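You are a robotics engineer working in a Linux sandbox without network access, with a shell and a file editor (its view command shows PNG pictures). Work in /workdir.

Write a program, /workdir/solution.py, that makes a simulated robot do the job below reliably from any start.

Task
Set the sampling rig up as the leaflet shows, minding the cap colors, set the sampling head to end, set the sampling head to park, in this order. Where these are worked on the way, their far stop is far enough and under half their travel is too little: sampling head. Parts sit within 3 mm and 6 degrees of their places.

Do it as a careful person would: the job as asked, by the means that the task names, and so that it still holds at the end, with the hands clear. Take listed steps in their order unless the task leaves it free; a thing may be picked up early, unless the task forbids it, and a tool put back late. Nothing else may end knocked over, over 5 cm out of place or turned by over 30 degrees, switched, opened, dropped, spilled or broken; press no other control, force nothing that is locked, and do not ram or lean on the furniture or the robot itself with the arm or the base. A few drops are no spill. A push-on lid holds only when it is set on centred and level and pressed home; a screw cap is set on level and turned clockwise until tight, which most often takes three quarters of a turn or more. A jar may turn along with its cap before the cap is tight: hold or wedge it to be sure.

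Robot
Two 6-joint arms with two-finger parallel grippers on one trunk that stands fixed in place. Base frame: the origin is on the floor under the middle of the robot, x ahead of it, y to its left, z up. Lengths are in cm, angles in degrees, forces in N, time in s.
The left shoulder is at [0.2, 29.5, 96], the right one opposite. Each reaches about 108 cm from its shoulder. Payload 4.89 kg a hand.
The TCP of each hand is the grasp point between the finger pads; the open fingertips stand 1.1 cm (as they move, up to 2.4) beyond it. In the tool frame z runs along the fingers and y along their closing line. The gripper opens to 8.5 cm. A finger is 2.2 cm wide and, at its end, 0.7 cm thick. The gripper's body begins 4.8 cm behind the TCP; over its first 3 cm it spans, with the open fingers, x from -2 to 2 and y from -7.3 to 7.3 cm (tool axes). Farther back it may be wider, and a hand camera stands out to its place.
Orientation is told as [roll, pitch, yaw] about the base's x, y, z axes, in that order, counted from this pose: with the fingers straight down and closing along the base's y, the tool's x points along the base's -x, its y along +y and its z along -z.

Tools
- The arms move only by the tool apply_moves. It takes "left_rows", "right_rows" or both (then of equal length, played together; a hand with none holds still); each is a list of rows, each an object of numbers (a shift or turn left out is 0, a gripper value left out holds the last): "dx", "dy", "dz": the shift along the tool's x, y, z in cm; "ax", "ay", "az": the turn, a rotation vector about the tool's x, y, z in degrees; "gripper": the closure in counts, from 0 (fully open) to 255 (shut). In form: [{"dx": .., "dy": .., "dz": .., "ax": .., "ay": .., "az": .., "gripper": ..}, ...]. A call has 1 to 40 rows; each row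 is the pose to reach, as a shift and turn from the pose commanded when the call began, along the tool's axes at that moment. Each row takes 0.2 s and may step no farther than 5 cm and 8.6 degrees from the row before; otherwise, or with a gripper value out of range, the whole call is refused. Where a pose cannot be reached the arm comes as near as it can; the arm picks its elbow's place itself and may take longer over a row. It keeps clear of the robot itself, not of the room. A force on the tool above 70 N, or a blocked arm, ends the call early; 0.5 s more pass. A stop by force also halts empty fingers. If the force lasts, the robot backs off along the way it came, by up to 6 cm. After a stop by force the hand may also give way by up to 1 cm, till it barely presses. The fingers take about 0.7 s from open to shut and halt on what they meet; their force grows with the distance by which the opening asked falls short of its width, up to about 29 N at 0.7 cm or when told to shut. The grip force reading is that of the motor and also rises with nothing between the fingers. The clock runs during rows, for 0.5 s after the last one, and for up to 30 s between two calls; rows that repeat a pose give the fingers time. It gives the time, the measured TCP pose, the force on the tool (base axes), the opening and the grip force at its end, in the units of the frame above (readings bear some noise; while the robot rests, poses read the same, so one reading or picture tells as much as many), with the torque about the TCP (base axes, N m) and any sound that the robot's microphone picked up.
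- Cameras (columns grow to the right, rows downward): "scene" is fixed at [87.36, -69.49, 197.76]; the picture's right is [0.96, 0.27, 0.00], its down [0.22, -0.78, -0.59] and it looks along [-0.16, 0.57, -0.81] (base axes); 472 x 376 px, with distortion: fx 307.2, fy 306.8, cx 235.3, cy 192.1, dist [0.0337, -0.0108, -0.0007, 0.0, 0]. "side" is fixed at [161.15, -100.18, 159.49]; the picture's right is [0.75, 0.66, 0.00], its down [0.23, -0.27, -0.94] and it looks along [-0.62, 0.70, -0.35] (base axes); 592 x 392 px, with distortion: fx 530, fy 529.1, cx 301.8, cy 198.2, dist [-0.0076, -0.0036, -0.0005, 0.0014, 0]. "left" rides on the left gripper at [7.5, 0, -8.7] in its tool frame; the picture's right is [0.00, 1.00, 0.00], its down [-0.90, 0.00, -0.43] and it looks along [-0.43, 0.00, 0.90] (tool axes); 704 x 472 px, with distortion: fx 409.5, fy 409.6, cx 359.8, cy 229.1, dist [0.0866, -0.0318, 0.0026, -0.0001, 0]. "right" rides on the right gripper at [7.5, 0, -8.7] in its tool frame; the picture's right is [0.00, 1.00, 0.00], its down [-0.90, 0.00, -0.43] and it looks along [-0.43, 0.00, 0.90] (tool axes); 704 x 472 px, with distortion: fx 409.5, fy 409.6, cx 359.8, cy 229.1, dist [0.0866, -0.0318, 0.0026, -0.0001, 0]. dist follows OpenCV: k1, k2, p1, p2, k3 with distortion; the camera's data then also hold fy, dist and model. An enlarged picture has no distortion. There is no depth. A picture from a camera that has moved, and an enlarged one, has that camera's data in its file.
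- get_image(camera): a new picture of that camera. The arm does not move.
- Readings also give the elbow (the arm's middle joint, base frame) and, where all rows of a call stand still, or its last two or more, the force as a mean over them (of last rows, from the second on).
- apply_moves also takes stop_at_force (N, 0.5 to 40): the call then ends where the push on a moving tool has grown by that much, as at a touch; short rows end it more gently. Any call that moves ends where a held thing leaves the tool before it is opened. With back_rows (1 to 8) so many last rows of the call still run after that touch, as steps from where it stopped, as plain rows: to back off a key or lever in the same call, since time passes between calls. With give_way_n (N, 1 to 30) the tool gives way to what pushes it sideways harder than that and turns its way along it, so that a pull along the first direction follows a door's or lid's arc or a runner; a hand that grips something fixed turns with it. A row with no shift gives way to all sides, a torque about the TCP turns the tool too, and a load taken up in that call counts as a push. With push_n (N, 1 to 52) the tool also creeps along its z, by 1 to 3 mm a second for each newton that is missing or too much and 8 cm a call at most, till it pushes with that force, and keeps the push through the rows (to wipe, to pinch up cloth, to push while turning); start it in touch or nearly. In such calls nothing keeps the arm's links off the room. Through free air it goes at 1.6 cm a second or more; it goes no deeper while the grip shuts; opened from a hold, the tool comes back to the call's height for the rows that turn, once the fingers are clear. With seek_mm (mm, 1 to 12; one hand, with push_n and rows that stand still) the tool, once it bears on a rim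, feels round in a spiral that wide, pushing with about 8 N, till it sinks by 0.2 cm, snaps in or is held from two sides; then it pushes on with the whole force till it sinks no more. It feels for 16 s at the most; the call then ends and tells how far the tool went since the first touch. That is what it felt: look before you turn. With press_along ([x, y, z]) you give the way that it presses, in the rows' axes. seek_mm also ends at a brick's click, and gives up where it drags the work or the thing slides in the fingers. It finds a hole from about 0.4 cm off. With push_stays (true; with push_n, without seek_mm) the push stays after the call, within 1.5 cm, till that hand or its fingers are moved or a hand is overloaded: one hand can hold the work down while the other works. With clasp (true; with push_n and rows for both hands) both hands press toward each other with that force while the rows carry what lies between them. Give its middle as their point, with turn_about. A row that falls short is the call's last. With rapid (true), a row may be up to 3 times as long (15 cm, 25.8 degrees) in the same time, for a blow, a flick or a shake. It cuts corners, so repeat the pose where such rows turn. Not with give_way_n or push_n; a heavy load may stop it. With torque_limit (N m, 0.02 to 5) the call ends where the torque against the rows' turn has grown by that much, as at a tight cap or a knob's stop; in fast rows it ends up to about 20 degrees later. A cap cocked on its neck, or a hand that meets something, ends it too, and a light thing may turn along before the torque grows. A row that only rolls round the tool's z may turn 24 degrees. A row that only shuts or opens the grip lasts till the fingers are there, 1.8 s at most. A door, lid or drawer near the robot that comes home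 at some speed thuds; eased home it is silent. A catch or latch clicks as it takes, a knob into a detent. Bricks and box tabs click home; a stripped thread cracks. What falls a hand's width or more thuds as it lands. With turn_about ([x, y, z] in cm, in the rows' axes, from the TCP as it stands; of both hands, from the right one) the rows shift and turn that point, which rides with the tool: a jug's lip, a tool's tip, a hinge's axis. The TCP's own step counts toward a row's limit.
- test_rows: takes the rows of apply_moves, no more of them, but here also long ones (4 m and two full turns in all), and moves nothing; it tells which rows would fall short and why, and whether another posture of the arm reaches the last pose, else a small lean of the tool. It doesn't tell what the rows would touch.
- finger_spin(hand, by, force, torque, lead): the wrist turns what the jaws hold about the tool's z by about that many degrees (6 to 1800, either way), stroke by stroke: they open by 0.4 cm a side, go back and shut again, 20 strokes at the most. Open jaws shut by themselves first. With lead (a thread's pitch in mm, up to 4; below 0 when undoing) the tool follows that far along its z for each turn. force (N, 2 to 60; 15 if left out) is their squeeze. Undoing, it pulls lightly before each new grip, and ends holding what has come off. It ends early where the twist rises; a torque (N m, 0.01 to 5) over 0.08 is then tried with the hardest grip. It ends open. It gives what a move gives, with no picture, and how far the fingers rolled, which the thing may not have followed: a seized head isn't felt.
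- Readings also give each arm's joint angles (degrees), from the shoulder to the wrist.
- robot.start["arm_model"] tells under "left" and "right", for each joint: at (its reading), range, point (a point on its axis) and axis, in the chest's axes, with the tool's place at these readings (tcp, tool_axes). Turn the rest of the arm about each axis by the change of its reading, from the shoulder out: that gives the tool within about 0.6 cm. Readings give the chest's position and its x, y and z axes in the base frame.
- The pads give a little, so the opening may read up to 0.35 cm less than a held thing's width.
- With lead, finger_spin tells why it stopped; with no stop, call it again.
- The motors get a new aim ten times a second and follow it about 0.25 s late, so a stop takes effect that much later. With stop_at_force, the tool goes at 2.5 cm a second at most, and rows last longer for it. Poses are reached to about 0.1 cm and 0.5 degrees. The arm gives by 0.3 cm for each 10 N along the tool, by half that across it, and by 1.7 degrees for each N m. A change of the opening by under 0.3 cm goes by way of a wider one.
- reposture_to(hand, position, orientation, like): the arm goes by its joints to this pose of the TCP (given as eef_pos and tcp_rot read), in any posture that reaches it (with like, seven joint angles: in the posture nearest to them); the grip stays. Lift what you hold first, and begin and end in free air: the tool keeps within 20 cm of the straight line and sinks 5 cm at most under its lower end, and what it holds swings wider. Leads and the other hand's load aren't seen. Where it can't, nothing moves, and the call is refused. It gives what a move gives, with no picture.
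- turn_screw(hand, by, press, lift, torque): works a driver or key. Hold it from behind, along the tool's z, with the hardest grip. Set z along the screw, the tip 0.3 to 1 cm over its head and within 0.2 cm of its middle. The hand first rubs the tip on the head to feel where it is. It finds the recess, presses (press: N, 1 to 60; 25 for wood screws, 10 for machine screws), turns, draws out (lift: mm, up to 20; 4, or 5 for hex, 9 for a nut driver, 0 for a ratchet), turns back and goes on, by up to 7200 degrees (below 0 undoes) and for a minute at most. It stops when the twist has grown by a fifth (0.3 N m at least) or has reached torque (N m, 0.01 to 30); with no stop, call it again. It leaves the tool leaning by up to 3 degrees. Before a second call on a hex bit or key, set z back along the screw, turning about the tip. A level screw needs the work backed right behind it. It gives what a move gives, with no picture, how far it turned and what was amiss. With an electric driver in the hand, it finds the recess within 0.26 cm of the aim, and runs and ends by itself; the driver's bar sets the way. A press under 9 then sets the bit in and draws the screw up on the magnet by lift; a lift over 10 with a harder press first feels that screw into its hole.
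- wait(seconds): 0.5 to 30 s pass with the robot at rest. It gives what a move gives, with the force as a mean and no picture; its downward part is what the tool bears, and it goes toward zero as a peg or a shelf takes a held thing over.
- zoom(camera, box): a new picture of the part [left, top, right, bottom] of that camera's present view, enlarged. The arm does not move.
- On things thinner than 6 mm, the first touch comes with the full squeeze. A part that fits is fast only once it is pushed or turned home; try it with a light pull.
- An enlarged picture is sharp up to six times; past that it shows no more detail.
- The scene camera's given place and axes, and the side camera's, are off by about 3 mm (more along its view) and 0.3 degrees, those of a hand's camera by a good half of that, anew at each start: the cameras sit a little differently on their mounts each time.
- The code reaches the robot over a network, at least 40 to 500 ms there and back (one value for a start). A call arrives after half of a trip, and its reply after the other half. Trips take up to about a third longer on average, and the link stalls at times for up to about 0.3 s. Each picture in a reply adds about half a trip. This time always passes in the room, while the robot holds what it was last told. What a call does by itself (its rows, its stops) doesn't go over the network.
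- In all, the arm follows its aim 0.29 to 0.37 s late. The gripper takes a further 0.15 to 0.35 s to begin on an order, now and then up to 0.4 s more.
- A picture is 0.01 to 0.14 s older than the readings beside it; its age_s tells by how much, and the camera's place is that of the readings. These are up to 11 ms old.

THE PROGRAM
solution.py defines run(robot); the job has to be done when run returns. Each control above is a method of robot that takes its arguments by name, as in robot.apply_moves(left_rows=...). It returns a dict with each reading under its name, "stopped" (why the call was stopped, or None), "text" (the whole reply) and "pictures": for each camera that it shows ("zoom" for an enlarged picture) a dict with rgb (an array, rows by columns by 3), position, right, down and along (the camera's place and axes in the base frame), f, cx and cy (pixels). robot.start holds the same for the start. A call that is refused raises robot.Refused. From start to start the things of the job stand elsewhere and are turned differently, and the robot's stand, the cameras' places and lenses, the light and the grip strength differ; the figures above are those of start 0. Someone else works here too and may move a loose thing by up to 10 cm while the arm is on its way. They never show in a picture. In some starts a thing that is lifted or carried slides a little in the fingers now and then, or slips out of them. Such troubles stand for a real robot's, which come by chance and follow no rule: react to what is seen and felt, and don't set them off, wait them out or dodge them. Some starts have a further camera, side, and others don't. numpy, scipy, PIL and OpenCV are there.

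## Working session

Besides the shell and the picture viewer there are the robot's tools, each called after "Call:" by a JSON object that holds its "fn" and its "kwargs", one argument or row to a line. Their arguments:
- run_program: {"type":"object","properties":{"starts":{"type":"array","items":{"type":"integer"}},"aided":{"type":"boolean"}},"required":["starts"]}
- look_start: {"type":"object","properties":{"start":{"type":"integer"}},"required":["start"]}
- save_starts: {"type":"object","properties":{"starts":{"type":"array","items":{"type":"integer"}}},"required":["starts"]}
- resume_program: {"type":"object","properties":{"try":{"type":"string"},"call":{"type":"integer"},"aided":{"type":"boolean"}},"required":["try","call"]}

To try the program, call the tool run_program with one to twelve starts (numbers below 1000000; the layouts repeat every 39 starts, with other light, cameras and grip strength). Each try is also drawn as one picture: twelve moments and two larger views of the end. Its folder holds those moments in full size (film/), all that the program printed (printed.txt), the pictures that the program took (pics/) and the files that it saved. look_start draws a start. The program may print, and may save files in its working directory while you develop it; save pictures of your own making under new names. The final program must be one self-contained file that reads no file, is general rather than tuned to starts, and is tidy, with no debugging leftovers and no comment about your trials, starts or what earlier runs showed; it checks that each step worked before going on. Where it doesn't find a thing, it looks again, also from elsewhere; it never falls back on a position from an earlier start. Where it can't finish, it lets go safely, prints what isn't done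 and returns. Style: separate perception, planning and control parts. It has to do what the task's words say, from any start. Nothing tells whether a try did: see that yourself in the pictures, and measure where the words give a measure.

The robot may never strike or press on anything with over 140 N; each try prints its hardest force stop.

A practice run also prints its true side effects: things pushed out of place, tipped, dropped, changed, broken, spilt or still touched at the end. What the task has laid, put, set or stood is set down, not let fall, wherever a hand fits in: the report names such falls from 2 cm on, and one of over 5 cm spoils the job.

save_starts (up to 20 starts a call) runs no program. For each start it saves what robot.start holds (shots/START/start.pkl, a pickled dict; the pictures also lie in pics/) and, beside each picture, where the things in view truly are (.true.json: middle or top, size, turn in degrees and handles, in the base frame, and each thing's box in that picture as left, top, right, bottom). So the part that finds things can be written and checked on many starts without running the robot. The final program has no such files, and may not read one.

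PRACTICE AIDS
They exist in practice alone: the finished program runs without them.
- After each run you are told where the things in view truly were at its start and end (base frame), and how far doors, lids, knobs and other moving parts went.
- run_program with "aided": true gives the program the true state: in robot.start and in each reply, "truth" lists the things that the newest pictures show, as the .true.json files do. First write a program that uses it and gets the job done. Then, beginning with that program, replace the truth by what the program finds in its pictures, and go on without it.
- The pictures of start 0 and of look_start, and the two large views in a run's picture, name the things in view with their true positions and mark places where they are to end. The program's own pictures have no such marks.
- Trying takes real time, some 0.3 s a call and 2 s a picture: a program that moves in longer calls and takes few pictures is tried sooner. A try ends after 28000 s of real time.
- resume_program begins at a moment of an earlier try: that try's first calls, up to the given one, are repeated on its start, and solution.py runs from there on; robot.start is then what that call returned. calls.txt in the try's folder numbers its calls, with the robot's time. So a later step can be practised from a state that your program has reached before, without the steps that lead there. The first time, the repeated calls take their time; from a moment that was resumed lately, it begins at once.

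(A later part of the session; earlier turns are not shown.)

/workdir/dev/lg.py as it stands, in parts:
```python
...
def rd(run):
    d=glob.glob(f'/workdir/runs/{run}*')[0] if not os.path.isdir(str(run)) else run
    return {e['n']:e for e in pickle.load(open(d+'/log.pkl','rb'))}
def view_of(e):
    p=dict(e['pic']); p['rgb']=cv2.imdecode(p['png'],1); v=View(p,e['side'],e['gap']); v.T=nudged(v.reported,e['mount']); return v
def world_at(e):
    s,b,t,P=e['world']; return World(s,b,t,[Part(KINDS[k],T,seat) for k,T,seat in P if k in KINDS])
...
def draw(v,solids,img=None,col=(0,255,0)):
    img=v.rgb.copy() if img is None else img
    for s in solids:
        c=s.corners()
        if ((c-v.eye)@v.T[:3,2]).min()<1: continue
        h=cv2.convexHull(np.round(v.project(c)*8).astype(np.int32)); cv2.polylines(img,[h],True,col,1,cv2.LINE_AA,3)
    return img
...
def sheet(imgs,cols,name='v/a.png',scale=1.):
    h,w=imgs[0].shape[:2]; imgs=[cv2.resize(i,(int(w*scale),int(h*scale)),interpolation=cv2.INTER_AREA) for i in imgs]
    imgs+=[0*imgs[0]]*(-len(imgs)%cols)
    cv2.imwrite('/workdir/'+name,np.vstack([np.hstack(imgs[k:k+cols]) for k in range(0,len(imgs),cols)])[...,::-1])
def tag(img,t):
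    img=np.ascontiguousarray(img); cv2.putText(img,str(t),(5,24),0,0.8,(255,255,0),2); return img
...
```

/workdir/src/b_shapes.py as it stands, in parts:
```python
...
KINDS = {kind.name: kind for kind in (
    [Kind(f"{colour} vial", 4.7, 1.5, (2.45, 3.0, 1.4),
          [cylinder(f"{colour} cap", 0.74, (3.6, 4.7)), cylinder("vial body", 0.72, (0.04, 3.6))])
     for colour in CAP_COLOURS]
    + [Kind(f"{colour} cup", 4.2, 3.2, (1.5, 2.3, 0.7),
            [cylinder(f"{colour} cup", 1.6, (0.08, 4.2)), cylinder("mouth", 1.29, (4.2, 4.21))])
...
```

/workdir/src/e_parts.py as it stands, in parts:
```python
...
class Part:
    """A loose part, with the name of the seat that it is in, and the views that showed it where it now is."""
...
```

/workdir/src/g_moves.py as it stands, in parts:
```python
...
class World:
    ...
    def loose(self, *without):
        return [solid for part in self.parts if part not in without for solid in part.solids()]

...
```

Call:
{"fn": "run_program", "kwargs": {
  "starts": [0,1,4,22],
  "aided": true
}}

```text
start 0: the program ran to its end; ended at 754 s after 268 calls; force stops 0; side effects: none; picture: runs/017_start0/film.png
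truly, at the start (base frame, cm): sampling rig stage middle [74.5, 7.5, 99.4], turned -90.0 degrees; five-well block middle [65.7, -26.7, 92.6], turned -90.0 degrees; green-capped screening vial middle [83.6, -49.3, 93.0], turned -48.0 degrees; white-capped screening vial middle [63.8, -45.6, 93.0], turned -13.0 degrees; yellow-capped screening vial middle [75.3, -37.9, 93.6], turned -7.0 degrees; red-capped screening vial middle [74.3, -19.0, 93.6], turned 90.0 degrees; blue-capped screening vial middle [69.1, -39.5, 93.6], turned -23.0 degrees; black-capped rinse vial middle [68.8, -44.4, 93.8], turned 79.0 degrees; black-capped rinse vial middle [76.5, -45.4, 93.8], turned 158.0 degrees; cream wash cup middle [85.4, -32.7, 92.8], turned -136.0 degrees; orange waste cup middle [83.6, -23.7, 93.1], turned 39.0 degrees; sampling syringe middle [79.1, -38.3, 97.8], turned -90.0 degrees; sampling head middle [75.2, 23.7, 106.9], slid to 0.0 (shut 0.0, open 32.4)
truly, at the end (base frame, cm): sampling rig stage middle [74.5, 7.5, 99.4], turned -90.0 degrees; five-well block middle [70.5, -4.4, 93.4], turned -90.0 degrees; green-capped screening vial middle [70.6, -7.2, 95.0], turned 29.0 degrees; white-capped screening vial middle [70.5, -4.4, 95.0], turned -12.0 degrees; yellow-capped screening vial middle [70.5, -10.2, 95.0], turned -128.0 degrees; red-capped screening vial middle [70.5, -1.5, 95.0], turned 155.0 degrees; blue-capped screening vial middle [70.6, 1.4, 95.0], turned -23.0 degrees; black-capped rinse vial middle [68.8, -44.4, 93.8], turned 79.0 degrees; black-capped rinse vial middle [76.5, -45.4, 93.8], turned 158.0 degrees; cream wash cup middle [85.4, -32.7, 92.8], turned -136.0 degrees; orange waste cup middle [83.6, -23.7, 93.1], turned 39.0 degrees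; sampling syringe middle [79.1, -38.3, 97.8], turned -90.0 degrees; sampling head middle [75.2, 23.7, 106.9], slid to -0.0 (shut 0.0, open 32.4)
truly, parts that move: sampling head slides from 0 (shut) to 324 (open) mm: 0 at the start, 0 to 0 on the way, -0 at the end; stir knob turns from 0 (shut) to 270 (open) degrees: 0 at the start, 0 to 0 on the way, 0 at the end
Trying again: something has been moved.
Trying again: something has been moved.
Trying again: the right arm was held up on its way (it fell short).
Trying again: the right arm was held up on its way (it fell short).
Trying again: something has been moved.
Trying again: something has been moved.
Trying again: something has been moved.
Trying again: something has been moved.
Trying again: something has been moved.
Stopped: could not fill: well 1, well 2, well 4, well 5. Not done: set the sampling rig up; set the head to END; set the head to PARK.
268 calls 103 pictures 151 s cpu 850 s real

start 1: the program ran to its end; ended at 1061 s after 396 calls; force stops 0; side effects: none; picture: runs/017_start1/film.png
truly, at the start (base frame, cm): sampling rig stage middle [64.5, 17.5, 99.4], turned -90.0 degrees; five-well block middle [54.0, -15.6, 92.6], turned -68.0 degrees; green-capped screening vial middle [66.1, -9.1, 93.6], turned 74.0 degrees; white-capped screening vial middle [56.6, -34.0, 93.0], turned -180.0 degrees; yellow-capped screening vial middle [65.1, -16.1, 93.6], turned 149.0 degrees; red-capped screening vial middle [74.8, -25.6, 93.0], turned -19.0 degrees; blue-capped screening vial middle [51.5, 6.0, 93.0], turned 125.0 degrees; black-capped rinse vial middle [75.7, -15.7, 92.1], turned 91.0 degrees; black-capped rinse vial middle [60.9, -35.8, 93.8], turned -177.0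 degrees; cream wash cup middle [52.6, -38.8, 92.8], turned -174.0 degrees; orange waste cup middle [72.7, -37.2, 92.8], turned 103.0 degrees; sampling syringe middle [69.1, -28.3, 97.8], turned -90.0 degrees; sampling head middle [65.2, 33.7, 106.9], slid to 0.0 (shut 0.0, open 32.4)
truly, at the end (base frame, cm): sampling rig stage middle [64.5, 17.5, 99.4], turned -90.0 degrees; five-well block middle [60.6, 5.7, 93.4], turned -90.0 degrees; green-capped screening vial middle [60.5, 2.9, 95.0], turned 138.0 degrees; white-capped screening vial middle [60.6, 5.8, 95.0], turned -93.0 degrees; yellow-capped screening vial middle [60.6, -0.1, 95.0], turned -137.0 degrees; red-capped screening vial middle [60.6, 8.6, 95.0], turned 73.0 degrees; blue-capped screening vial middle [60.5, 11.5, 95.0], turned 76.0 degrees; black-capped rinse vial middle [65.7, 36.5, 108.8], turned 53.0 degrees; black-capped rinse vial middle [65.7, 30.9, 108.8], turned 175.0 degrees; cream wash cup middle [60.4, 22.5, 94.2], turned 13.0 degrees; orange waste cup middle [60.5, 17.7, 94.2], turned 150.0 degrees; sampling syringe middle [60.5, 33.7, 104.7], turned -92.0 degrees; sampling head middle [65.2, 33.7, 106.9], slid to 0.0 (shut 0.0, open 32.4)
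truly, parts that move: sampling head slides from 0 (shut) to 324 (open) mm: 0 at the start, 0 to 324 on the way, 0 at the end; stir knob turns from 0 (shut) to 270 (open) degrees: 0 at the start, 0 to 0 on the way, 0 at the end; hotplate power switch turns from -12 (shut) to 12 (open) degrees: 12 at the start, 12 to 12 on the way, 12 at the end
Trying again: the right arm was held up on its way (it fell short).
Done: the rig is set up, and its head has been at END and is back at PARK.
396 calls 134 pictures 183 s cpu 1302 s real

start 4: the program ran to its end; ended at 1671 s after 682 calls; force stops 0; side effects: none; picture: runs/017_start4/film.png
truly, at the start (base frame, cm): sampling rig stage middle [43.8, 61.5, 99.4], turned -45.0 degrees; five-well block middle [61.8, 31.1, 92.6], turned -45.0 degrees; green-capped screening vial middle [79.7, 25.1, 91.4], turned -130.0 degrees; white-capped screening vial middle [78.6, 16.0, 93.0], turned 130.0 degrees; yellow-capped screening vial middle [73.5, 26.2, 93.6], turned 72.0 degrees; red-capped screening vial middle [75.1, 18.2, 93.0], turned 74.0 degrees; blue-capped screening vial middle [39.7, 46.9, 93.0], turned -86.0 degrees; black-capped rinse vial middle [72.8, 49.3, 92.1], turned -42.0 degrees; black-capped rinse vial middle [79.3, 41.5, 93.8], turned -55.0 degrees; cream wash cup middle [72.6, 32.5, 93.4], turned 134.0 degrees; orange waste cup middle [84.5, 27.5, 92.8], turned -40.0 degrees; sampling syringe middle [79.5, 32.4, 97.8], turned -45.0 degrees; sampling head middle [32.8, 73.5, 106.9], slid to 0.0 (shut 0.0, open 32.4)
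truly, at the end (base frame, cm): sampling rig stage middle [43.8, 61.5, 99.4], turned -45.0 degrees; five-well block middle [49.3, 50.4, 93.4], turned 135.0 degrees; green-capped screening vial middle [51.4, 48.3, 95.0], turned 108.0 degrees; white-capped screening vial middle [49.3, 50.4, 95.0], turned -116.0 degrees; yellow-capped screening vial middle [53.4, 46.3, 95.0], turned 135.0 degrees; red-capped screening vial middle [47.3, 52.4, 95.0], turned 113.0 degrees; blue-capped screening vial middle [45.2, 54.4, 95.0], turned 175.0 degrees; black-capped rinse vial middle [35.1, 71.9, 108.8], turned 144.0 degrees; black-capped rinse vial middle [31.2, 75.8, 108.8], turned -50.0 degrees; cream wash cup middle [37.4, 62.2, 94.2], turned -8.0 degrees; orange waste cup middle [40.8, 58.8, 94.2], turned -28.0 degrees; sampling syringe middle [29.5, 70.2, 104.7], turned 161.0 degrees; sampling head middle [32.8, 73.5, 106.9], slid to 0.0 (shut 0.0, open 32.4); rig parts board middle [68.6, 34.0, 96.0], turned -45.0 degrees; white wire connector middle [58.7, 83.8, 87.2], turned -15.0 degrees; aluminum vial block middle [76.4, 68.2, 94.0], turned -45.0 degrees
truly, parts that move: sampling head slides from 0 (shut) to 324 (open) mm: 0 at the start, 0 to 324 on the way, 0 at the end; stir knob turns from 0 (shut) to 270 (open) degrees: 0 at the start, 0 to 0 on the way, 0 at the end; hotplate power switch turns from -12 (shut) to 12 (open) degrees: 12 at the start, 12 to 12 on the way, 12 at the end
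Trying again: the left arm was held up on its way (it fell short).
Trying again: the rinse vial does not go in.
Setting down again: the rinse vial does not go in.
Setting down again: the rinse vial does not go in.
Trying again: the hand met something on its way in.
Trying again: the hand met something on its way in.
Trying again: the hand met something on its way in.
Traceback (most recent call last):
  File "solution.py", line 3099, in run
    _run(Spy())
    ~~~~^^^^^^^
  File "solution.py", line 2375, in run
    job.run()
    ~~~~~~~^^
  File "solution.py", line 2353, in run
    self.set_up()
    ~~~~~~~~~~~^^
  File "solution.py", line 2338, in set_up
    self.advance(seats)
    ~~~~~~~~~~~~^^^^^^^
  File "solution.py", line 2313, in advance
    if not self.scout.study(part) or self.scout.lost_at or sits_in(part, self.world.seat(name)):
           ~~~~~~~~~~~~~~~~^^^^^^
  File "solution.py", line 3063, in g
    r = f(self, *a, **k)
  File "solution.py", line 2026, in study
    views.append(self.picture(part.middle))
                 ~~~~~~~~~~~~^^^^^^^^^^^^^
  File "solution.py", line 1936, in picture
    view, carried = label(self.cell.arm.picture(), focus), self.cell.carried()
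                          ~~~~~~~~~~~~~~~~~~~~~^^
  File "solution.py", line 1728, in picture
    picture = self.robot.get_image(camera=self.side)["pictures"][self.side]
              ~~~~~~~~~~~~~~~~~~~~^^^^^^^^^^^^^^^^^^
  File "solution.py", line 3015, in call
    raise RuntimeError("out of practice time")
RuntimeError: out of practice time
682 calls 220 pictures 287 s cpu 2400 s real

start 22: the program ran to its end; ended at 619 s after 189 calls; force stops 0; side effects: none; picture: runs/017_start22/film.png
truly, at the start (base frame, cm): sampling rig stage middle [54.5, 17.5, 99.4], turned -90.0 degrees; five-well block middle [45.7, -16.7, 92.6], turned -90.0 degrees; green-capped screening vial middle [58.9, -19.4, 93.6], turned -176.0 degrees; white-capped screening vial middle [65.3, -8.4, 91.4], turned 90.0 degrees; yellow-capped screening vial middle [55.9, -19.9, 93.6], turned -38.0 degrees; red-capped screening vial middle [41.7, 5.2, 93.0], turned 53.0 degrees; blue-capped screening vial middle [51.3, -39.3, 93.0], turned -167.0 degrees; black-capped rinse vial middle [54.6, -29.6, 94.4], turned -96.0 degrees; black-capped rinse vial middle [46.0, -37.0, 93.8], turned -44.0 degrees; cream wash cup middle [45.9, -28.4, 93.4], turned -90.0 degrees; orange waste cup middle [57.0, -36.2, 92.8], turned -55.0 degrees; sampling syringe middle [59.1, -28.3, 97.8], turned -90.0 degrees; sampling head middle [55.2, 33.7, 106.9], slid to 0.0 (shut 0.0, open 32.4)
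truly, at the end (base frame, cm): sampling rig stage middle [54.5, 17.5, 99.4], turned -90.0 degrees; five-well block middle [50.5, 5.7, 93.4], turned -90.0 degrees; green-capped screening vial middle [50.5, 2.9, 95.0], turned -169.0 degrees; white-capped screening vial middle [65.3, -8.4, 91.4], turned 90.0 degrees; yellow-capped screening vial middle [50.5, -0.1, 95.0], turned 34.0 degrees; red-capped screening vial middle [50.5, 8.6, 95.0], turned 129.0 degrees; blue-capped screening vial middle [50.5, 11.5, 95.0], turned -143.0 degrees; black-capped rinse vial middle [54.6, -29.6, 94.4], turned -96.0 degrees; black-capped rinse vial middle [46.0, -37.0, 93.8], turned -44.0 degrees; cream wash cup middle [45.9, -28.4, 93.4], turned -90.0 degrees; orange waste cup middle [57.0, -36.2, 92.8], turned -55.0 degrees; sampling syringe middle [59.1, -28.3, 97.8], turned -90.0 degrees; sampling head middle [55.2, 33.7, 106.9], slid to 0.0 (shut 0.0, open 32.4)
truly, parts that move: sampling head slides from 0 (shut) to 324 (open) mm: 0 at the start, 0 to 0 on the way, 0 at the end; stir knob turns from 0 (shut) to 270 (open) degrees: 0 at the start, 0 to 0 on the way, 0 at the end; hotplate power switch turns from -12 (shut) to 12 (open) degrees: 12 at the start, 12 to 12 on the way, 12 at the end
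Trying again: no way to take the white vial.
Trying again: no way to take the white vial.
Trying again: no way to take the white vial.
Trying again: no way to take the white vial.
Trying again: no way to take the white vial.
Trying again: no way to take the white vial.
Stopped: could not fill: well 3. Not done: set the sampling rig up; set the head to END; set the head to PARK.
189 calls 68 pictures 159 s cpu 707 s real
```

```bash
cd /workdir; cut -c1-190 runs/017_start0/notes.txt | sed -n 1,200p | grep -v -E "close_in|release|True err|look_in_hand" | head -70
```

```text
[32 95s] calibrate [74.54  7.44 92.21] -0.07 ['left', 'right']
[36 109s] find_head 0.00
[53 148s] search 6 views, missing []
[57 168s] next_move block [block] right tilts 15/15 to block cost 0.8 open 5.1
[68 199s] press_down [70.56 -3.92 95.82] F [-0.7   0.87  0.66] None
[68 199s] lower True off [ 0.04  0.1  -0.01] F [-0.7   0.87  0.66] None
[75 211s] inspect block block err [0.02 0.05 0.11] tilt 0.0/0
[79 222s] next_move blue vial [blue vial] right tilts 0/0 to well 1 cost 0.5 open 3.5
[91 257s] press_down [70.53  1.45 98.04] F [-0.89  0.58  1.92] None
[91 257s] lower True off [ 0.01  0.   -0.29] F [-0.89  0.58  1.92] None
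[98 272s] next_move red vial [red vial] right tilts 0/0 to well 2 cost 0.5 open 3.5
[100 277s] lose cream cup [ 85.37 -32.7   92.91] err [-0.03 -0.    0.11] tilt 0.0/0
[100 277s] confirm red vial False err [-0.08  0.14  0.16] tilt 0.0/0
[100 277s] pick_up raised something has been moved
[106 291s] search 3 views, missing []
[110 302s] next_move red vial [red vial] right tilts 0/0 to well 2 cost 0.5 open 3.5
[112 308s] lose cream cup [ 85.4  -32.67  92.91] err [0.   0.03 0.11] tilt 0.0/0
[112 308s] confirm red vial False err [0.01 0.17 0.16] tilt 0.0/0
[112 308s] pick_up raised something has been moved
[118 322s] search 3 views, missing []
[122 334s] next_move white vial [white vial] right tilts 0/0 to well 3 cost 0.5 open 3.5
[133 370s] lower True off [ 0.08  0.03 -0.01] F [-0.3  0.3  0.8] stopped in row 25 (right hand): the force on the tool changed by as much as was asked; the commanded pose now lies on the row
[140 386s] next_move green vial [green vial] right tilts 0/0 to well 4 cost 0.5 open 3.5
[152 422s] press_down [70.52 -7.3  98.33] F [-0.91 -0.47  2.51] None
[152 422s] lower True off [ 0.01 -0.03 -0.04] F [-0.91 -0.47  2.51] None
[159 437s] next_move yellow vial [yellow vial] right tilts 15/15 to well 5 cost 0.6 open 3.5
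[162 453s] pick_up raised the right arm was held up on its way (it fell short)
[166 462s] next_move yellow vial [yellow vial] right tilts 15/15 to well 5 cost 0.6 open 3.5
[169 476s] pick_up raised the right arm was held up on its way (it fell short)
[173 484s] next_move red vial [red vial] right tilts 0/0 to well 2 cost 0.5 open 3.5
[175 493s] lose cream cup [ 85.22 -32.77  92.91] err [-0.18 -0.07  0.11] tilt 0.0/0
[175 493s] confirm red vial False err [-0.1  -0.14  0.16] tilt 0.0/0
[175 493s] pick_up raised something has been moved
[181 508s] search 3 views, missing []
[185 519s] next_move red vial [red vial] right tilts 0/0 to well 2 cost 0.5 open 3.5
[187 524s] lose cream cup [ 85.4  -32.66  92.91] err [-0.    0.04  0.11] tilt 0.0/0
[187 524s] confirm red vial False err [0.03 0.14 0.16] tilt 0.0/0
[187 524s] pick_up raised something has been moved
[193 538s] search 3 views, missing []
[197 548s] next_move yellow vial [yellow vial] right tilts 15/15 to well 5 cost 0.6 open 3.5
[210 600s] lower True off [ 0.03 -0.04 -0.  ] F [-0.2  0.4  1.1] stopped in row 26 (right hand): the force on the tool changed by as much as was asked; the commanded pose now lies on the row
[217 615s] next_move red vial [red vial] right tilts 0/0 to well 2 cost 0.5 open 3.5
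[219 620s] lose cream cup [ 85.4  -32.68  92.91] err [-0.    0.02  0.11] tilt 0.0/0
[219 620s] confirm red vial False err [-0.15  0.19  0.16] tilt 0.0/0
[219 620s] pick_up raised something has been moved
[225 635s] search 3 views, missing []
[229 644s] next_move red vial [red vial] right tilts 0/0 to well 2 cost 0.5 open 3.5
[231 650s] lose cream cup [ 85.38 -32.69  92.91] err [-0.02  0.01  0.11] tilt 0.0/0
[231 650s] confirm red vial False err [0.01 0.12 0.16] tilt 0.0/0
[231 650s] pick_up raised something has been moved
[237 665s] search 3 views, missing []
[241 676s] next_move red vial [red vial] right tilts 1/0 to well 2 cost 0.5 open 3.5
[253 709s] press_down [70.5  -1.42 98.09] F [0.24 1.26 2.09] None
[253 709s] lower True off [-0.02  0.06 -0.17] F [0.24 1.26 2.09] None
[260 722s] inspect blue vial None err [-0.06  0.56  0.08] tilt 12.5/0; red vial None err [-0.11  0.3   0.28] tilt 7.1/0; white vial well 3 err [0.02 0.05 0.16] tilt 0.0/0; green vial None er
[264 732s] next_move blue vial [blue vial] left tilts 2/0 to well 1 cost 0.5 open 3.5
[267 746s] confirm blue vial False err [ 0.2   0.26 -0.12] tilt 8.1/0
[267 746s] pick_up raised something has been moved
```

```bash
cd /workdir; cut -c1-150 runs/017_start4/notes.txt | grep -v -E "close_in gap|release|True err" | tail -n +12 | head -120
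```

```text
[104 271s] next_move green vial [green vial] left tilts 15/75 to well 4 cost 6.8 open 3.5
[107 281s] close_in raised the left arm was held up on its way (it fell short)
[107 281s] pick_up raised the left arm was held up on its way (it fell short)
[111 290s] next_move green vial [green vial] left tilts 15/75 to well 4 cost 6.8 open 3.5
[121 322s] look_in_hand gap 1.49 err [ 0.    0.05 -0.02] tilt 0.1/0
[123 331s] lower True off [0.03 0.05 0.04] F [-0.2 -0.6  0.9] stopped in row 24 (left hand): the force on the tool changed by as much as was asked; th
[130 346s] next_move blue vial [blue vial] left tilts 0/0 to well 1 cost 0.5 open 3.5
[139 367s] look_in_hand gap 1.49 err [-0.03 -0.05 -0.06] tilt 0.2/0
[142 376s] press_down [45.12 54.39 98.09] F [-0.09 -0.45  2.38] None
[142 376s] lower True off [ 0.    0.03 -0.03] F [-0.09 -0.45  2.38] None
[149 390s] next_move red vial [red vial] left tilts 0/0 to well 2 cost 0.5 open 2.6
[158 412s] look_in_hand gap 1.48 err [-0.03 -0.11 -0.09] tilt 0.2/1
[161 420s] press_down [47.36 52.35 98.05] F [-0.04 -0.18  2.22] None
[161 420s] lower True off [ 0.1   0.02 -0.01] F [-0.04 -0.18  2.22] None
[168 434s] next_move white vial [white vial] left tilts 0/0 to well 3 cost 0.5 open 3.5
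[177 458s] look_in_hand gap 1.48 err [ 0.06 -0.02 -0.06] tilt 0.4/0
[179 467s] lower True off [0.04 0.03 0.01] F [ 0.  -0.1 -0.3] stopped in row 26 (left hand): the force on the tool changed by as much as was asked; th
[186 480s] next_move yellow vial [yellow vial] left tilts 0/0 to well 5 cost 0.5 open 3.5
[195 505s] look_in_hand gap 1.48 err [-0.03  0.   -0.05] tilt 0.0/0
[197 512s] lower True off [ 0.02  0.02 -0.01] F [-0.2  0.1  1. ] stopped in row 25 (left hand): the force on the tool changed by as much as was asked;
[204 523s] inspect blue vial None err [-0.62  0.65 -1.13] tilt 9.5/0; red vial well 2 err [-0.06 -0.12 -0.  ] tilt 0.0/0; white vial None err [0.18 0.
[206 528s] lose white vial [49.48 50.73 95.01] err [0.18 0.33 0.01] tilt 10.6/0
[214 544s] search 3 views, missing []
[218 554s] inspect blue vial None err [-1.01  0.87 -0.94] tilt 7.1/0; red vial well 2 err [-0.06 -0.12 -0.  ] tilt 0.0/0; white vial well 3 err [-0.  
[222 563s] next_move blue vial [blue vial] left tilts 4/0 to well 1 cost 0.5 open 3.5
[231 587s] look_in_hand gap 1.51 err [-0.06  0.2  -0.2 ] tilt 0.0/4
[234 596s] press_down [45.23 54.39 99.94] F [-0.94 -0.17  7.  ] None
[235 604s] STOPPED stopped in row 2 (left hand): it sank and bears again, or is held from two sides; the commanded pose is now the measured one
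[235 604s] press_down [45.14 54.56 98.01] F [-0.19  0.01  6.23] stopped in row 2 (left hand): it sank and bears again, or is held from two sides; the 
[235 604s] lower True off [-0.07  0.21 -0.11] F [-0.19  0.01  6.23] stopped in row 2 (left hand): it sank and bears again, or is held from two sides; 
[246 624s] inspect blue vial None err [-1.41  0.98 -1.58] tilt 5.7/0; red vial well 2 err [-0.06 -0.02 -0.  ] tilt 0.0/0; white vial well 3 err [-0.  
[248 630s] lose blue vial [43.89 55.48 93.42] err [-1.41  0.98 -1.58] tilt 5.7/0
[248 630s] study blue vial False err [-1.41  0.98 -1.58] tilt 5.7/0
[254 640s] search 3 views, missing []
[262 659s] inspect blue vial None err [ 0.08  0.32 -0.23] tilt 9.7/0; red vial well 2 err [-0.06 -0.02 -0.  ] tilt 0.0/0; white vial well 3 err [-0.  
[270 676s] inspect blue vial well 1 err [-0.11 -0.08 -0.  ] tilt 0.0/0; red vial well 2 err [-0.06 -0.02 -0.  ] tilt 0.0/0; white vial well 3 err [-0.
[274 689s] next_move cream cup [cream cup] left tilts 0/0 to wash ring cost 0.2 open 5.2
[284 724s] look_in_hand gap 3.17 err [-0.02  0.04  0.01] tilt 0.1/0
[286 730s] lower True off [0.01 0.08 0.02] F [0.3 0.  0.3] stopped in row 15 (left hand): the force on the tool changed by as much as was asked; the c
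[293 744s] next_move orange cup [orange cup] left tilts 0/0 to waste ring cost 0.1 open 5.2
[302 767s] look_in_hand gap 3.19 err [ 0.   -0.1  -0.06] tilt 0.2/0
[304 772s] lower True off [-0.02 -0.05 -0.01] F [ 0.  -0.6  0.6] stopped in row 15 (left hand): the force on the tool changed by as much as was asked;
[311 784s] inspect cream cup wash ring err [-0.   -0.01 -0.05] tilt 0.0/0; orange cup waste ring err [-0.    0.   -0.05] tilt 0.0/0
[315 794s] next_move rinse vial [rinse vial] left tilts 1/1 to None cost 11.0 open 4.8
[324 823s] look_in_hand gap 2.77 err [ 0.08  0.11 -0.05] tilt 90.1/90
[326 828s] lower True off [ 0.02 -0.    0.01] F [ 0.6 -0.9 -0.4] stopped in row 8 (left hand): the force on the tool changed by as much as was asked; 
[333 839s] next_move rinse vial [rinse vial] left tilts 45/45 to pocket 1 cost 2.7 open 4.8
[342 869s] look_in_hand gap 2.8 err [ 0.29 -0.03  0.4 ] tilt 7.7/3
[344 873s] look_in_hand gap 2.8 err [ 0.3  -0.03  0.36] tilt 0.1/7
[346 876s] lower False off [-0.01  0.03  2.86] F [ 0.7  0.5 -0.2] stopped in row 3 (left hand): the force on the tool changed by as much as was asked;
[349 880s] look_in_hand gap 2.8 err [ 0.34 -0.12  0.45] tilt 0.1/7
[351 884s] lower False off [-0.03  0.07  2.9 ] F [-0.8 -0.9  0. ] stopped in row 5 (left hand): the force on the tool changed by as much as was asked;
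[354 888s] look_in_hand gap 2.8 err [ 0.32 -0.09  0.38] tilt 0.2/7
[356 892s] lower False off [ 0.06 -0.    2.83] F [ 0.1 -0.2  0.9] stopped in row 4 (left hand): the force on the tool changed by as much as was asked;
[357 894s] put_down raised the rinse vial does not go in
[362 905s] look_in_hand gap 2.77 err [ 0.24 -0.18  0.38] tilt 0.5/7
[364 909s] lower False off [0.14 0.05 0.62] F [ 0.3  0.5 -0.2] stopped in row 3 (left hand): the force on the tool changed by as much as was asked; th
[367 912s] look_in_hand gap 2.77 err [ 0.21 -0.24  0.35] tilt 0.4/7
[369 916s] lower False off [-0.05  0.01  0.63] F [1.1 0.1 0. ] stopped in row 3 (left hand): the force on the tool changed by as much as was asked; th
[372 920s] look_in_hand gap 2.77 err [ 0.24 -0.26  0.41] tilt 0.4/7
[374 924s] lower False off [ 0.02 -0.05  0.62] F [-0.6 -0.9  1.1] stopped in row 4 (left hand): the force on the tool changed by as much as was asked;
[375 926s] put_down raised the rinse vial does not go in
[378 932s] look_in_hand gap 2.77 err [ 0.19 -0.28  0.38] tilt 0.2/7
[380 936s] lower False off [0.07 0.05 0.64] F [0.4 0.6 1.6] stopped in row 2 (left hand): the force on the tool changed by as much as was asked; the c
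[383 940s] look_in_hand gap 2.77 err [ 0.2  -0.23  0.37] tilt 0.2/7
[385 944s] lower False off [-0.04  0.05  0.61] F [-0.7 -0.2  0.2] stopped in row 3 (left hand): the force on the tool changed by as much as was asked;
[388 948s] look_in_hand gap 2.77 err [ 0.24 -0.3   0.38] tilt 0.2/7
[390 951s] lower False off [ 0.06 -0.05  0.63] F [1.3 0.4 1.6] stopped in row 3 (left hand): the force on the tool changed by as much as was asked; th
[391 953s] put_down raised the rinse vial does not go in
[402 976s] next_move rinse vial [rinse vial] left tilts 0/0 to pocket 1 cost 0.0 open 4.8
[411 1004s] look_in_hand gap 2.75 err [-0.02  0.01 -0.08] tilt 0.1/0
[413 1014s] lower True off [-0.01 -0.03 -0.01] F [-0.7 -0.6  0.5] stopped in row 28 (left hand): the force on the tool changed by as much as was asked
[420 1024s] find_head 0.00
[424 1033s] next_move rinse vial [rinse vial] left tilts 0/0 to pocket 2 cost 0.0 open 4.8
[433 1057s] look_in_hand gap 2.78 err [-0.03 -0.04 -0.05] tilt 0.1/0
[435 1066s] lower True off [-0.01 -0.04 -0.  ] F [-0.5  0.3 -0.3] stopped in row 28 (left hand): the force on the tool changed by as much as was asked
[442 1077s] find_head 0.00
[446 1083s] inspect rinse vial pocket 1 err [-0.01 -0.01 -0.05] tilt 0.0/0; rinse vial pocket 2 err [ 0.06 -0.06 -0.05] tilt 0.0/0
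[450 1093s] next_move syringe [syringe] left tilts 15/15 to hole cost 1.9 open 4.2
[460 1130s] look_in_hand gap 2.15 err [ 0.08 -0.03 -0.08] tilt 0.0/0
[463 1146s] lower True off [0.07 0.07 0.03] F [-0.2  0.   0.9] stopped in row 14 (left hand): the force on the tool changed by as much as was asked; t
[470 1157s] find_head 0.00
[474 1164s] inspect syringe hole err [-0.03 -0.1  -0.05] tilt 0.0/0
[474 1164s] slide ('left', 0, (4.2, np.float64(33.0)))
[487 1203s] find_head 32.40
[487 1203s] slide ('left', 0, (4.2, np.float64(-0.6)))
[500 1242s] find_head 0.00
[504 1251s] inspect block block err [-0.   -0.07 -0.05] tilt 0.0/0
[508 1259s] inspect blue vial well 1 err [-0.11 -0.08 -0.  ] tilt 0.0/0; red vial well 2 err [-0.06 -0.02 -0.  ] tilt 0.0/0; white vial well 3 err [-0
[512 1269s] inspect block block err [-0.   -0.07 -0.05] tilt 0.0/0
[520 1286s] inspect blue vial well 1 err [-0.11 -0.08 -0.  ] tilt 0.0/0; red vial None err [-0.31 -0.04 -0.04] tilt 6.4/0; white vial well 3 err [-0. 
[524 1296s] next_move red vial [red vial] left tilts 6/0 to well 2 cost 0.5 open 3.5
[534 1320s] look_in_hand gap 1.49 err [-0.11  0.14 -0.04] tilt 0.3/1
[537 1328s] press_down [47.16 52.48 98.74] F [-0.18  1.81  1.94] None
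[538 1337s] STOPPED stopped in row 2 (left hand): it sank and bears again, or is held from two sides; the commanded pose is now the measured one
[538 1337s] press_down [47.37 52.33 98.18] F [0.   0.46 7.16] stopped in row 2 (left hand): it sank and bears again, or is held from two sides; the co
[538 1337s] lower True off [ 0.12 -0.03  0.1 ] F [0.   0.46 7.16] stopped in row 2 (left hand): it sank and bears again, or is held from two sides; th
[545 1348s] inspect blue vial well 1 err [-0.01  0.02 -0.  ] tilt 0.0/0; red vial well 2 err [-0.06 -0.02 -0.  ] tilt 0.0/0; white vial None err [0.2 
[549 1357s] next_move white vial [white vial] left tilts 13/15 to well 3 cost 0.8 open 3.5
[558 1377s] look_in_hand gap 1.52 err [-0.3   0.3  -0.43] tilt 0.4/14
[561 1385s] press_down [49.12 50.66 99.89] F [0.02 0.72 6.66] None
[562 1397s] STOPPED stopped in row 2 (left hand): it sank and bears again, or is held from two sides; the commanded pose is now the measured one
[562 1397s] press_down [49.   50.86 97.94] F [-0.76  0.36  6.91] stopped in row 2 (left hand): it sank and bears again, or is held from two sides; the
[562 1397s] lower True off [-0.08  0.27 -0.36] F [-0.76  0.36  6.91] stopped in row 2 (left hand): it sank and bears again, or is held from two sides;
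[569 1408s] inspect blue vial None err [-0.22  0.29 -0.04] tilt 9.5/0; red vial well 2 err [-0.06 -0.02 -0.  ] tilt 0.0/0; white vial None err [-0.31 
[573 1418s] next_move blue vial [blue vial] left tilts 4/0 to well 1 cost 0.5 open 3.5
[582 1441s] look_in_hand gap 1.47 err [-0.02  0.23 -0.23] tilt 0.1/5
[585 1449s] press_down [45.2  54.44 99.89] F [-0.65 -0.26  6.83] None
[586 1457s] STOPPED stopped in row 2 (left hand): it sank and bears again, or is held from two sides; the commanded pose is now the measured one
[586 1457s] press_down [45.13 54.71 97.93] F [-0.14  0.16  6.11] stopped in row 2 (left hand): it sank and bears again, or is held from two sides; the
[586 1457s] lower True off [-0.06  0.28 -0.15] F [-0.14  0.16  6.11] stopped in row 2 (left hand): it sank and bears again, or is held from two sides;
[593 1468s] lose cream cup [37.4  62.19 94.15] err [-0.   -0.01 -0.05] tilt 0.0/0
[593 1468s] inspect blue vial None err [-0.37  0.24 -0.05] tilt 11.6/0; red vial well 2 err [-0.06 -0.02 -0.  ] tilt 0.0/0; white vial well 3 err [-0.
[599 1481s] search 3 views, missing []
[603 1491s] next_move blue vial [blue vial] left tilts 6/0 to well 1 cost 0.5 open 3.5
[609 1506s] close_in raised the hand met something on its way in
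[609 1506s] pick_up raised the hand met something on its way in
[613 1513s] next_move blue vial [blue vial] left tilts 5/0 to well 1 cost 0.5 open 3.5
[619 1530s] close_in raised the hand met something on its way in
[619 1530s] pick_up raised the hand met something on its way in
```

```bash
cd /workdir; python3 dev/lg.py 017_start0 m 160-162 167-169 | cut -c1-200; python3 dev/lg.py 017_start0 t 162 | grep -v "^left\|chest"; python3 dev/lg.py 017_start4 m 105-108| cut -c1-200;  python3 dev/lg.py 017_start4 t 107 | grep -v "^right\|chest"; grep -n "held up" runs/017_start1/notes.txt
```

```text
160 apply_moves r 27 {} 447.4 [73.85, -36.54, 102.72] [0.2, 15.0, 139.8] F [0.4, 0.2, 0.2] [0.02, 0.03, -0.01] g 3.47 0.1  
161 pic confirm
162 apply_moves r 24 {} 452.7 [73.72, -37.18, 101.85] [0.2, 14.9, 168.3] F [-0.1, 0.8, 0.0] [0.0, 0.0, 0.0] g 3.49 0.0  
167 apply_moves r 19 {} 471.2 [73.48, -36.92, 102.91] [-0.1, 15.1, 149.8] F [0.0, 0.6, -0.4] [0.02, 0.0, -0.01] g 3.47 0.1  
168 pic confirm
169 apply_moves r 28 {} 475.5 [73.66, -37.33, 102.41] [0.1, 15.1, 168.0] F [-0.6, 1.0, 0.2] [-0.01, 0.02, -0.01] g 3.53 0.0  
162 t: 452.7
right_eef_pos: [73.72, -37.18, 101.85]
right_tcp_rot: [0.2, 14.9, 168.3]
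right_wrist_force: [-0.1, 0.8, 0.0]
right_wrist_torque: [0.0, 0.0, 0.0]
right_finger_gap: 3.49
right_grasp_force: 0.0
right_joint angles: [-6.8, 19.2, 0.0, 90.9, 124.9, 91.5, -175.2]
right_elbow: [19.65, -43.0, 136.27]
right hand out of reach, approached as far as the arm can: row 16 (row 16: joint 6 at its end (1 is at the shoulder); short by 0.4 cm and 4.0 degrees)
right joints allow a turn about the tool's z of: [350.0, 0.0]
105 apply_moves l 7 {} 277.3 [82.34, 22.88, 99.3] [-0.2, -15.1, 140.6] F [-0.5, -0.1, 0.2] [-0.01, 0.01, -0.01] g 3.47 0.1  
106 pic confirm
107 apply_moves l 16 {} 280.8 [82.91, 24.32, 98.07] [14.5, -14.4, 136.6] F [0.8, -0.1, 0.1] [0.04, 0.01, 0.0] g 3.47 0.2  
108 apply_moves l 14 {} 285.4 [82.0, 25.55, 101.67] [8.1, 13.9, 108.0] F [-0.5, 0.0, 1.1] [0.01, 0.05, 0.0] g 3.47 0.2  
107 t: 280.8
left_eef_pos: [82.91, 24.32, 98.07]
left_tcp_rot: [14.5, -14.4, 136.6]
left_wrist_force: [0.8, -0.1, 0.1]
left_wrist_torque: [0.04, 0.01, 0.0]
left_finger_gap: 3.47
left_grasp_force: 0.2
left_joint angles: [2.6, 69.1, 0.0, 1.5, 50.3, 88.2, 140.7]
left_elbow: [45.83, 39.41, 111.23]
left hand out of reach, approached as far as the arm can: row 9 (row 9: joint 3 at its end (1 is at the shoulder); short by 0.3 cm and 2.0 degrees)
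left joints allow a turn about the tool's z of: [310.0, -30.0]
64:[270 728s] close_in raised the right arm was held up on its way (it fell short)
65:[270 728s] pick_up raised the right arm was held up on its way (it fell short)
```

```bash
cd /workdir; python3 dev/lg.py 017_start0 ol 100 257 260
```

```text
(no output)
```

View /workdir/v/a.png

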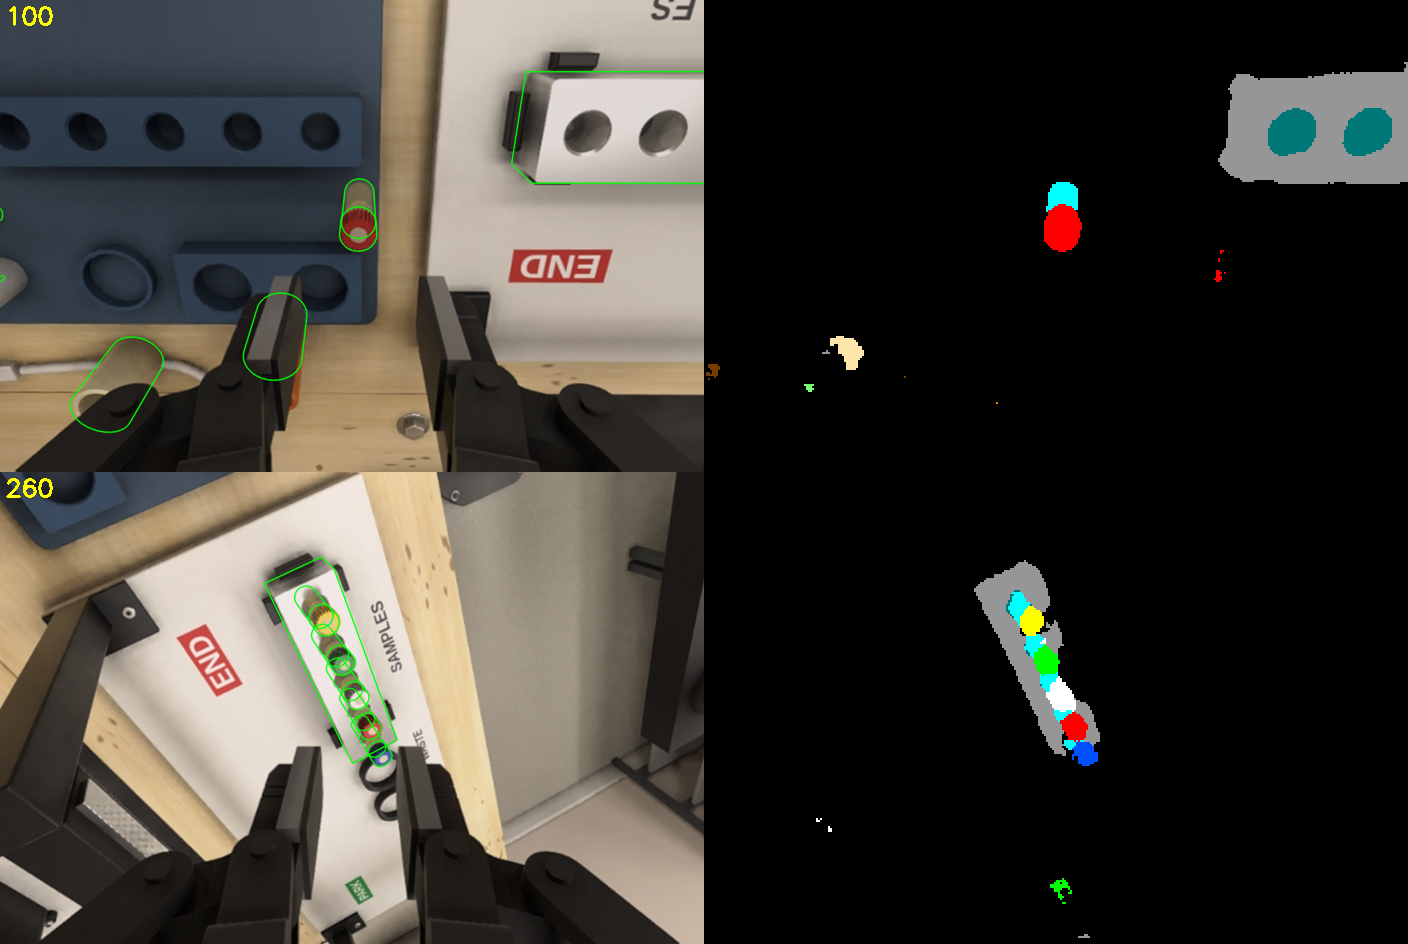

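```bash
cd /workdir/dev; python3 - <<'EOF'
from lg import *
out=[]
L=rd('017_start0'); 
for n in (100,260):
    v=view_of(L[n]); im=v.rgb.copy(); im[v.fingers,0]=200; out.append(tag(im,n))
L=rd('017_start4')
for n in (342,344,203,204):
    e=L[n]
    if 'pic' not in e: print(n,'nopic'); continue
    v=view_of(e); w=world_at(e)
    if e['load']:
        w.parts=[Part(KINDS[e['load'][0]],e['tool']@e['load'][1])]
        t=[t for t in e['truth'] if 'rinse' in t['name']]; print(n,[(x['centre'],x['tilt']) for x in t], w.parts[0].middle, e['tool'][:3,:3].round(2).tolist())
    out.append(tag(draw(v,w.loose()),n))
sheet(out,3,scale=.8)
EOF
```

```text
342 [([31.1, 75.7, 112.3], 3), ([79.3, 41.5, 93.8], 0)] [ 31.18  75.69 112.34] [[0.7, -0.09, 0.71], [-0.07, -1.0, -0.06], [0.71, -0.0, -0.7]]
344 [([30.9, 75.8, 112.0], 7), ([79.3, 41.5, 93.8], 0)] [ 31.2   75.77 112.36] [[0.79, -0.09, 0.6], [-0.07, -1.0, -0.05], [0.61, -0.0, -0.79]]
203 nopic
```

View /workdir/v/a.png

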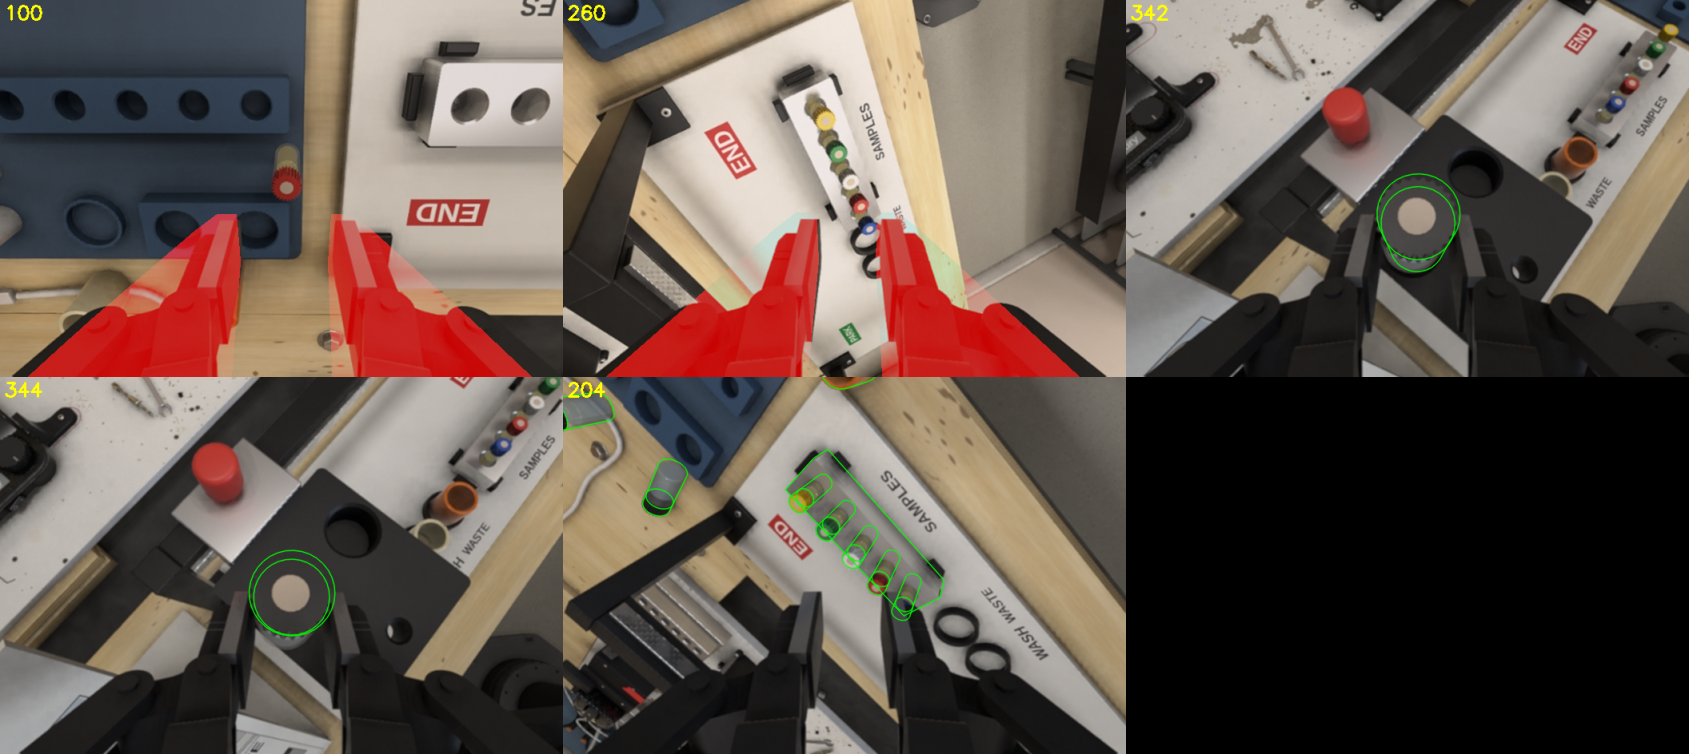

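```bash
cd /workdir; tail -3 /tmp/mem.txt; sort -n -k2 /tmp/mem.txt | awk '{print}' | (head -2; tail -2); python3 dev/label2.py 017_start0 017_start1 017_start4 017_start22; ls data/set | wc -l; sed -n 1,60p dev/train.py | head -90
```

```text
22:00:22 Mem: 3987 643 3321 13 259 3343 0.20 0.25 0.54 1/124 8468
22:00:42 Mem: 3987 635 3328 13 260 3351 0.14 0.24 0.52 2/125 8477
22:01:02 Mem: 3987 635 3327 13 261 3351 0.17 0.24 0.52 1/125 8485
20:20:39 Mem: 3987 386 3343 13 501 3600 0.48 0.84 0.65 2/125 5179
20:20:59 Mem: 3987 380 3357 13 493 3606 0.35 0.78 0.64 2/120 5197
22:00:42 Mem: 3987 635 3328 13 260 3351 0.14 0.24 0.52 2/125 8477
22:01:02 Mem: 3987 635 3327 13 261 3351 0.17 0.24 0.52 1/125 8485
017_start0 69
017_start1 108
017_start4 161
017_start22 42
2593
import os
os.environ['OPENBLAS_NUM_THREADS']='1'
import sys,glob,time,pickle,ctypes,numpy as np,cv2,multiprocessing as mp
cv2.setNumThreads(0)
lib=ctypes.CDLL(glob.glob(os.path.dirname(np.__file__)+'/../numpy.libs/libscipy_openblas*')[0]); G=lib.scipy_cblas_sgemm64_
i64,f32,vp=ctypes.c_int64,ctypes.c_float,ctypes.c_void_p
G.argtypes=[ctypes.c_int]*3+[i64]*3+[f32,vp,i64,vp,i64,f32,vp,i64]; G.restype=None
F=np.float32; NC=19
def gemm(ta,M,N,K,a,lda,b,ldb,beta,c,ldc): G(101,112 if ta else 111,111,M,N,K,1.,a,lda,b,ldb,beta,c,ldc)
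# activations: (B,H+2,W+2,C) with zero border
def zb(y): y[:,0]=0;y[:,-1]=0;y[:,:,0]=0;y[:,:,-1]=0; return y
CH=384
def conv(x,w,y):  # y += conv(x)
    B,H,W,C=x.shape; D=w.shape[-1]; n0=W+1; n1=B*H*W-W-1; X,Y,Wp=x.ctypes.data,y.ctypes.data,w.ctypes.data
    for s in range(n0,n1,3*CH):
        e=min(s+3*CH,n1)
        for p in range(3):
            M=(e-s-p+2)//3
            if M<=0: continue
            for dy in range(3): gemm(0,M,D,3*C,X+4*C*(s+p+(dy-1)*W-1),3*C,Wp+4*dy*3*C*D,D,1.,Y+4*D*(s+p),3*D)
    return zb(y)
def convw(x,g):
    B,H,W,C=x.shape; D=g.shape[-1]; n0=W+1; n1=B*H*W-W-1; dw=np.zeros((3,3,C,D),F); X,Y,Wp=x.ctypes.data,g.ctypes.data,dw.ctypes.data
    for s in range(n0,n1,3*CH):
        e=min(s+3*CH,n1)
        for p in range(3):
            M=(e-s-p+2)//3
            if M<=0: continue
            for dy in range(3): gemm(1,3*C,D,M,X+4*C*(s+p+(dy-1)*W-1),3*C,Y+4*D*(s+p),3*D,1.,Wp+4*dy*3*C*D,D)
    return dw
def pad(x):
    B,H,W,C=x.shape; y=np.empty((B,H+2,W+2,C),F); y[:,1:-1,1:-1]=x; return zb(y)
def s2d(x):
    B,H,W,C=x.shape; return x.reshape(B,H//2,2,W//2,2*C).transpose(0,1,3,2,4).reshape(B,H//2,W//2,4*C)
def d2s(x):
    B,H,W,C=x.shape; return x.reshape(B,H,W,2,C//2).transpose(0,1,3,2,4).reshape(B,2*H,2*W,C//4)
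def mm(x,w): return (x.reshape(-1,x.shape[-1])@w).reshape(x.shape[:-1]+(w.shape[-1],))
def tm(x,g): return x.reshape(-1,x.shape[-1]).T@g.reshape(-1,g.shape[-1])
def csum(g): g=g.reshape(-1,g.shape[-1]); return np.ones(len(g),F)@g
# layers: down = fold 2x2 + 1x1; conv = 3x3; up = 1x1 + unfold + skip
LAYERS=[('down',3,16),('conv',16,16),('down',16,32),('conv',32,32),('down',32,32),('conv',32,32),('down',32,32),('conv',32,32),('conv',32,32),
        ('up',32,32),('conv',32,32),('up',32,32),('conv',32,32),('up',32,16),('conv',16,32),('out',32,NC)]
def init(rng):
    P=[]
    for k,a,b in LAYERS:
        if k=='down': w=rng.normal(0,(2/(4*a))**.5,(4*a,b))
        elif k=='conv': w=rng.normal(0,((.5 if a==b else 2)/(9*a))**.5,(3,3,a,b))
        elif k=='up': w=np.tile(rng.normal(0,(.5/a)**.5,(a,b)),(1,4))
        else: w=rng.normal(0,.02,(a,b))
        bb=np.zeros(w.shape[-1])
        if k=='out': bb[0]=3
        P+=[w.astype(F),bb.astype(F)]
    return P
def forward(P,x):
    x=pad(x); T=[]; skips=[]
    for i,(k,a,b) in enumerate(LAYERS):
        w,bb=P[2*i],P[2*i+1]
        if k=='down':
            skips.append(x); u=s2d(x[:,1:-1,1:-1]); y=mm(u,w); y+=bb; y=pad(np.maximum(y,0,out=y)); T.append((u,y))
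        elif k=='conv':
```

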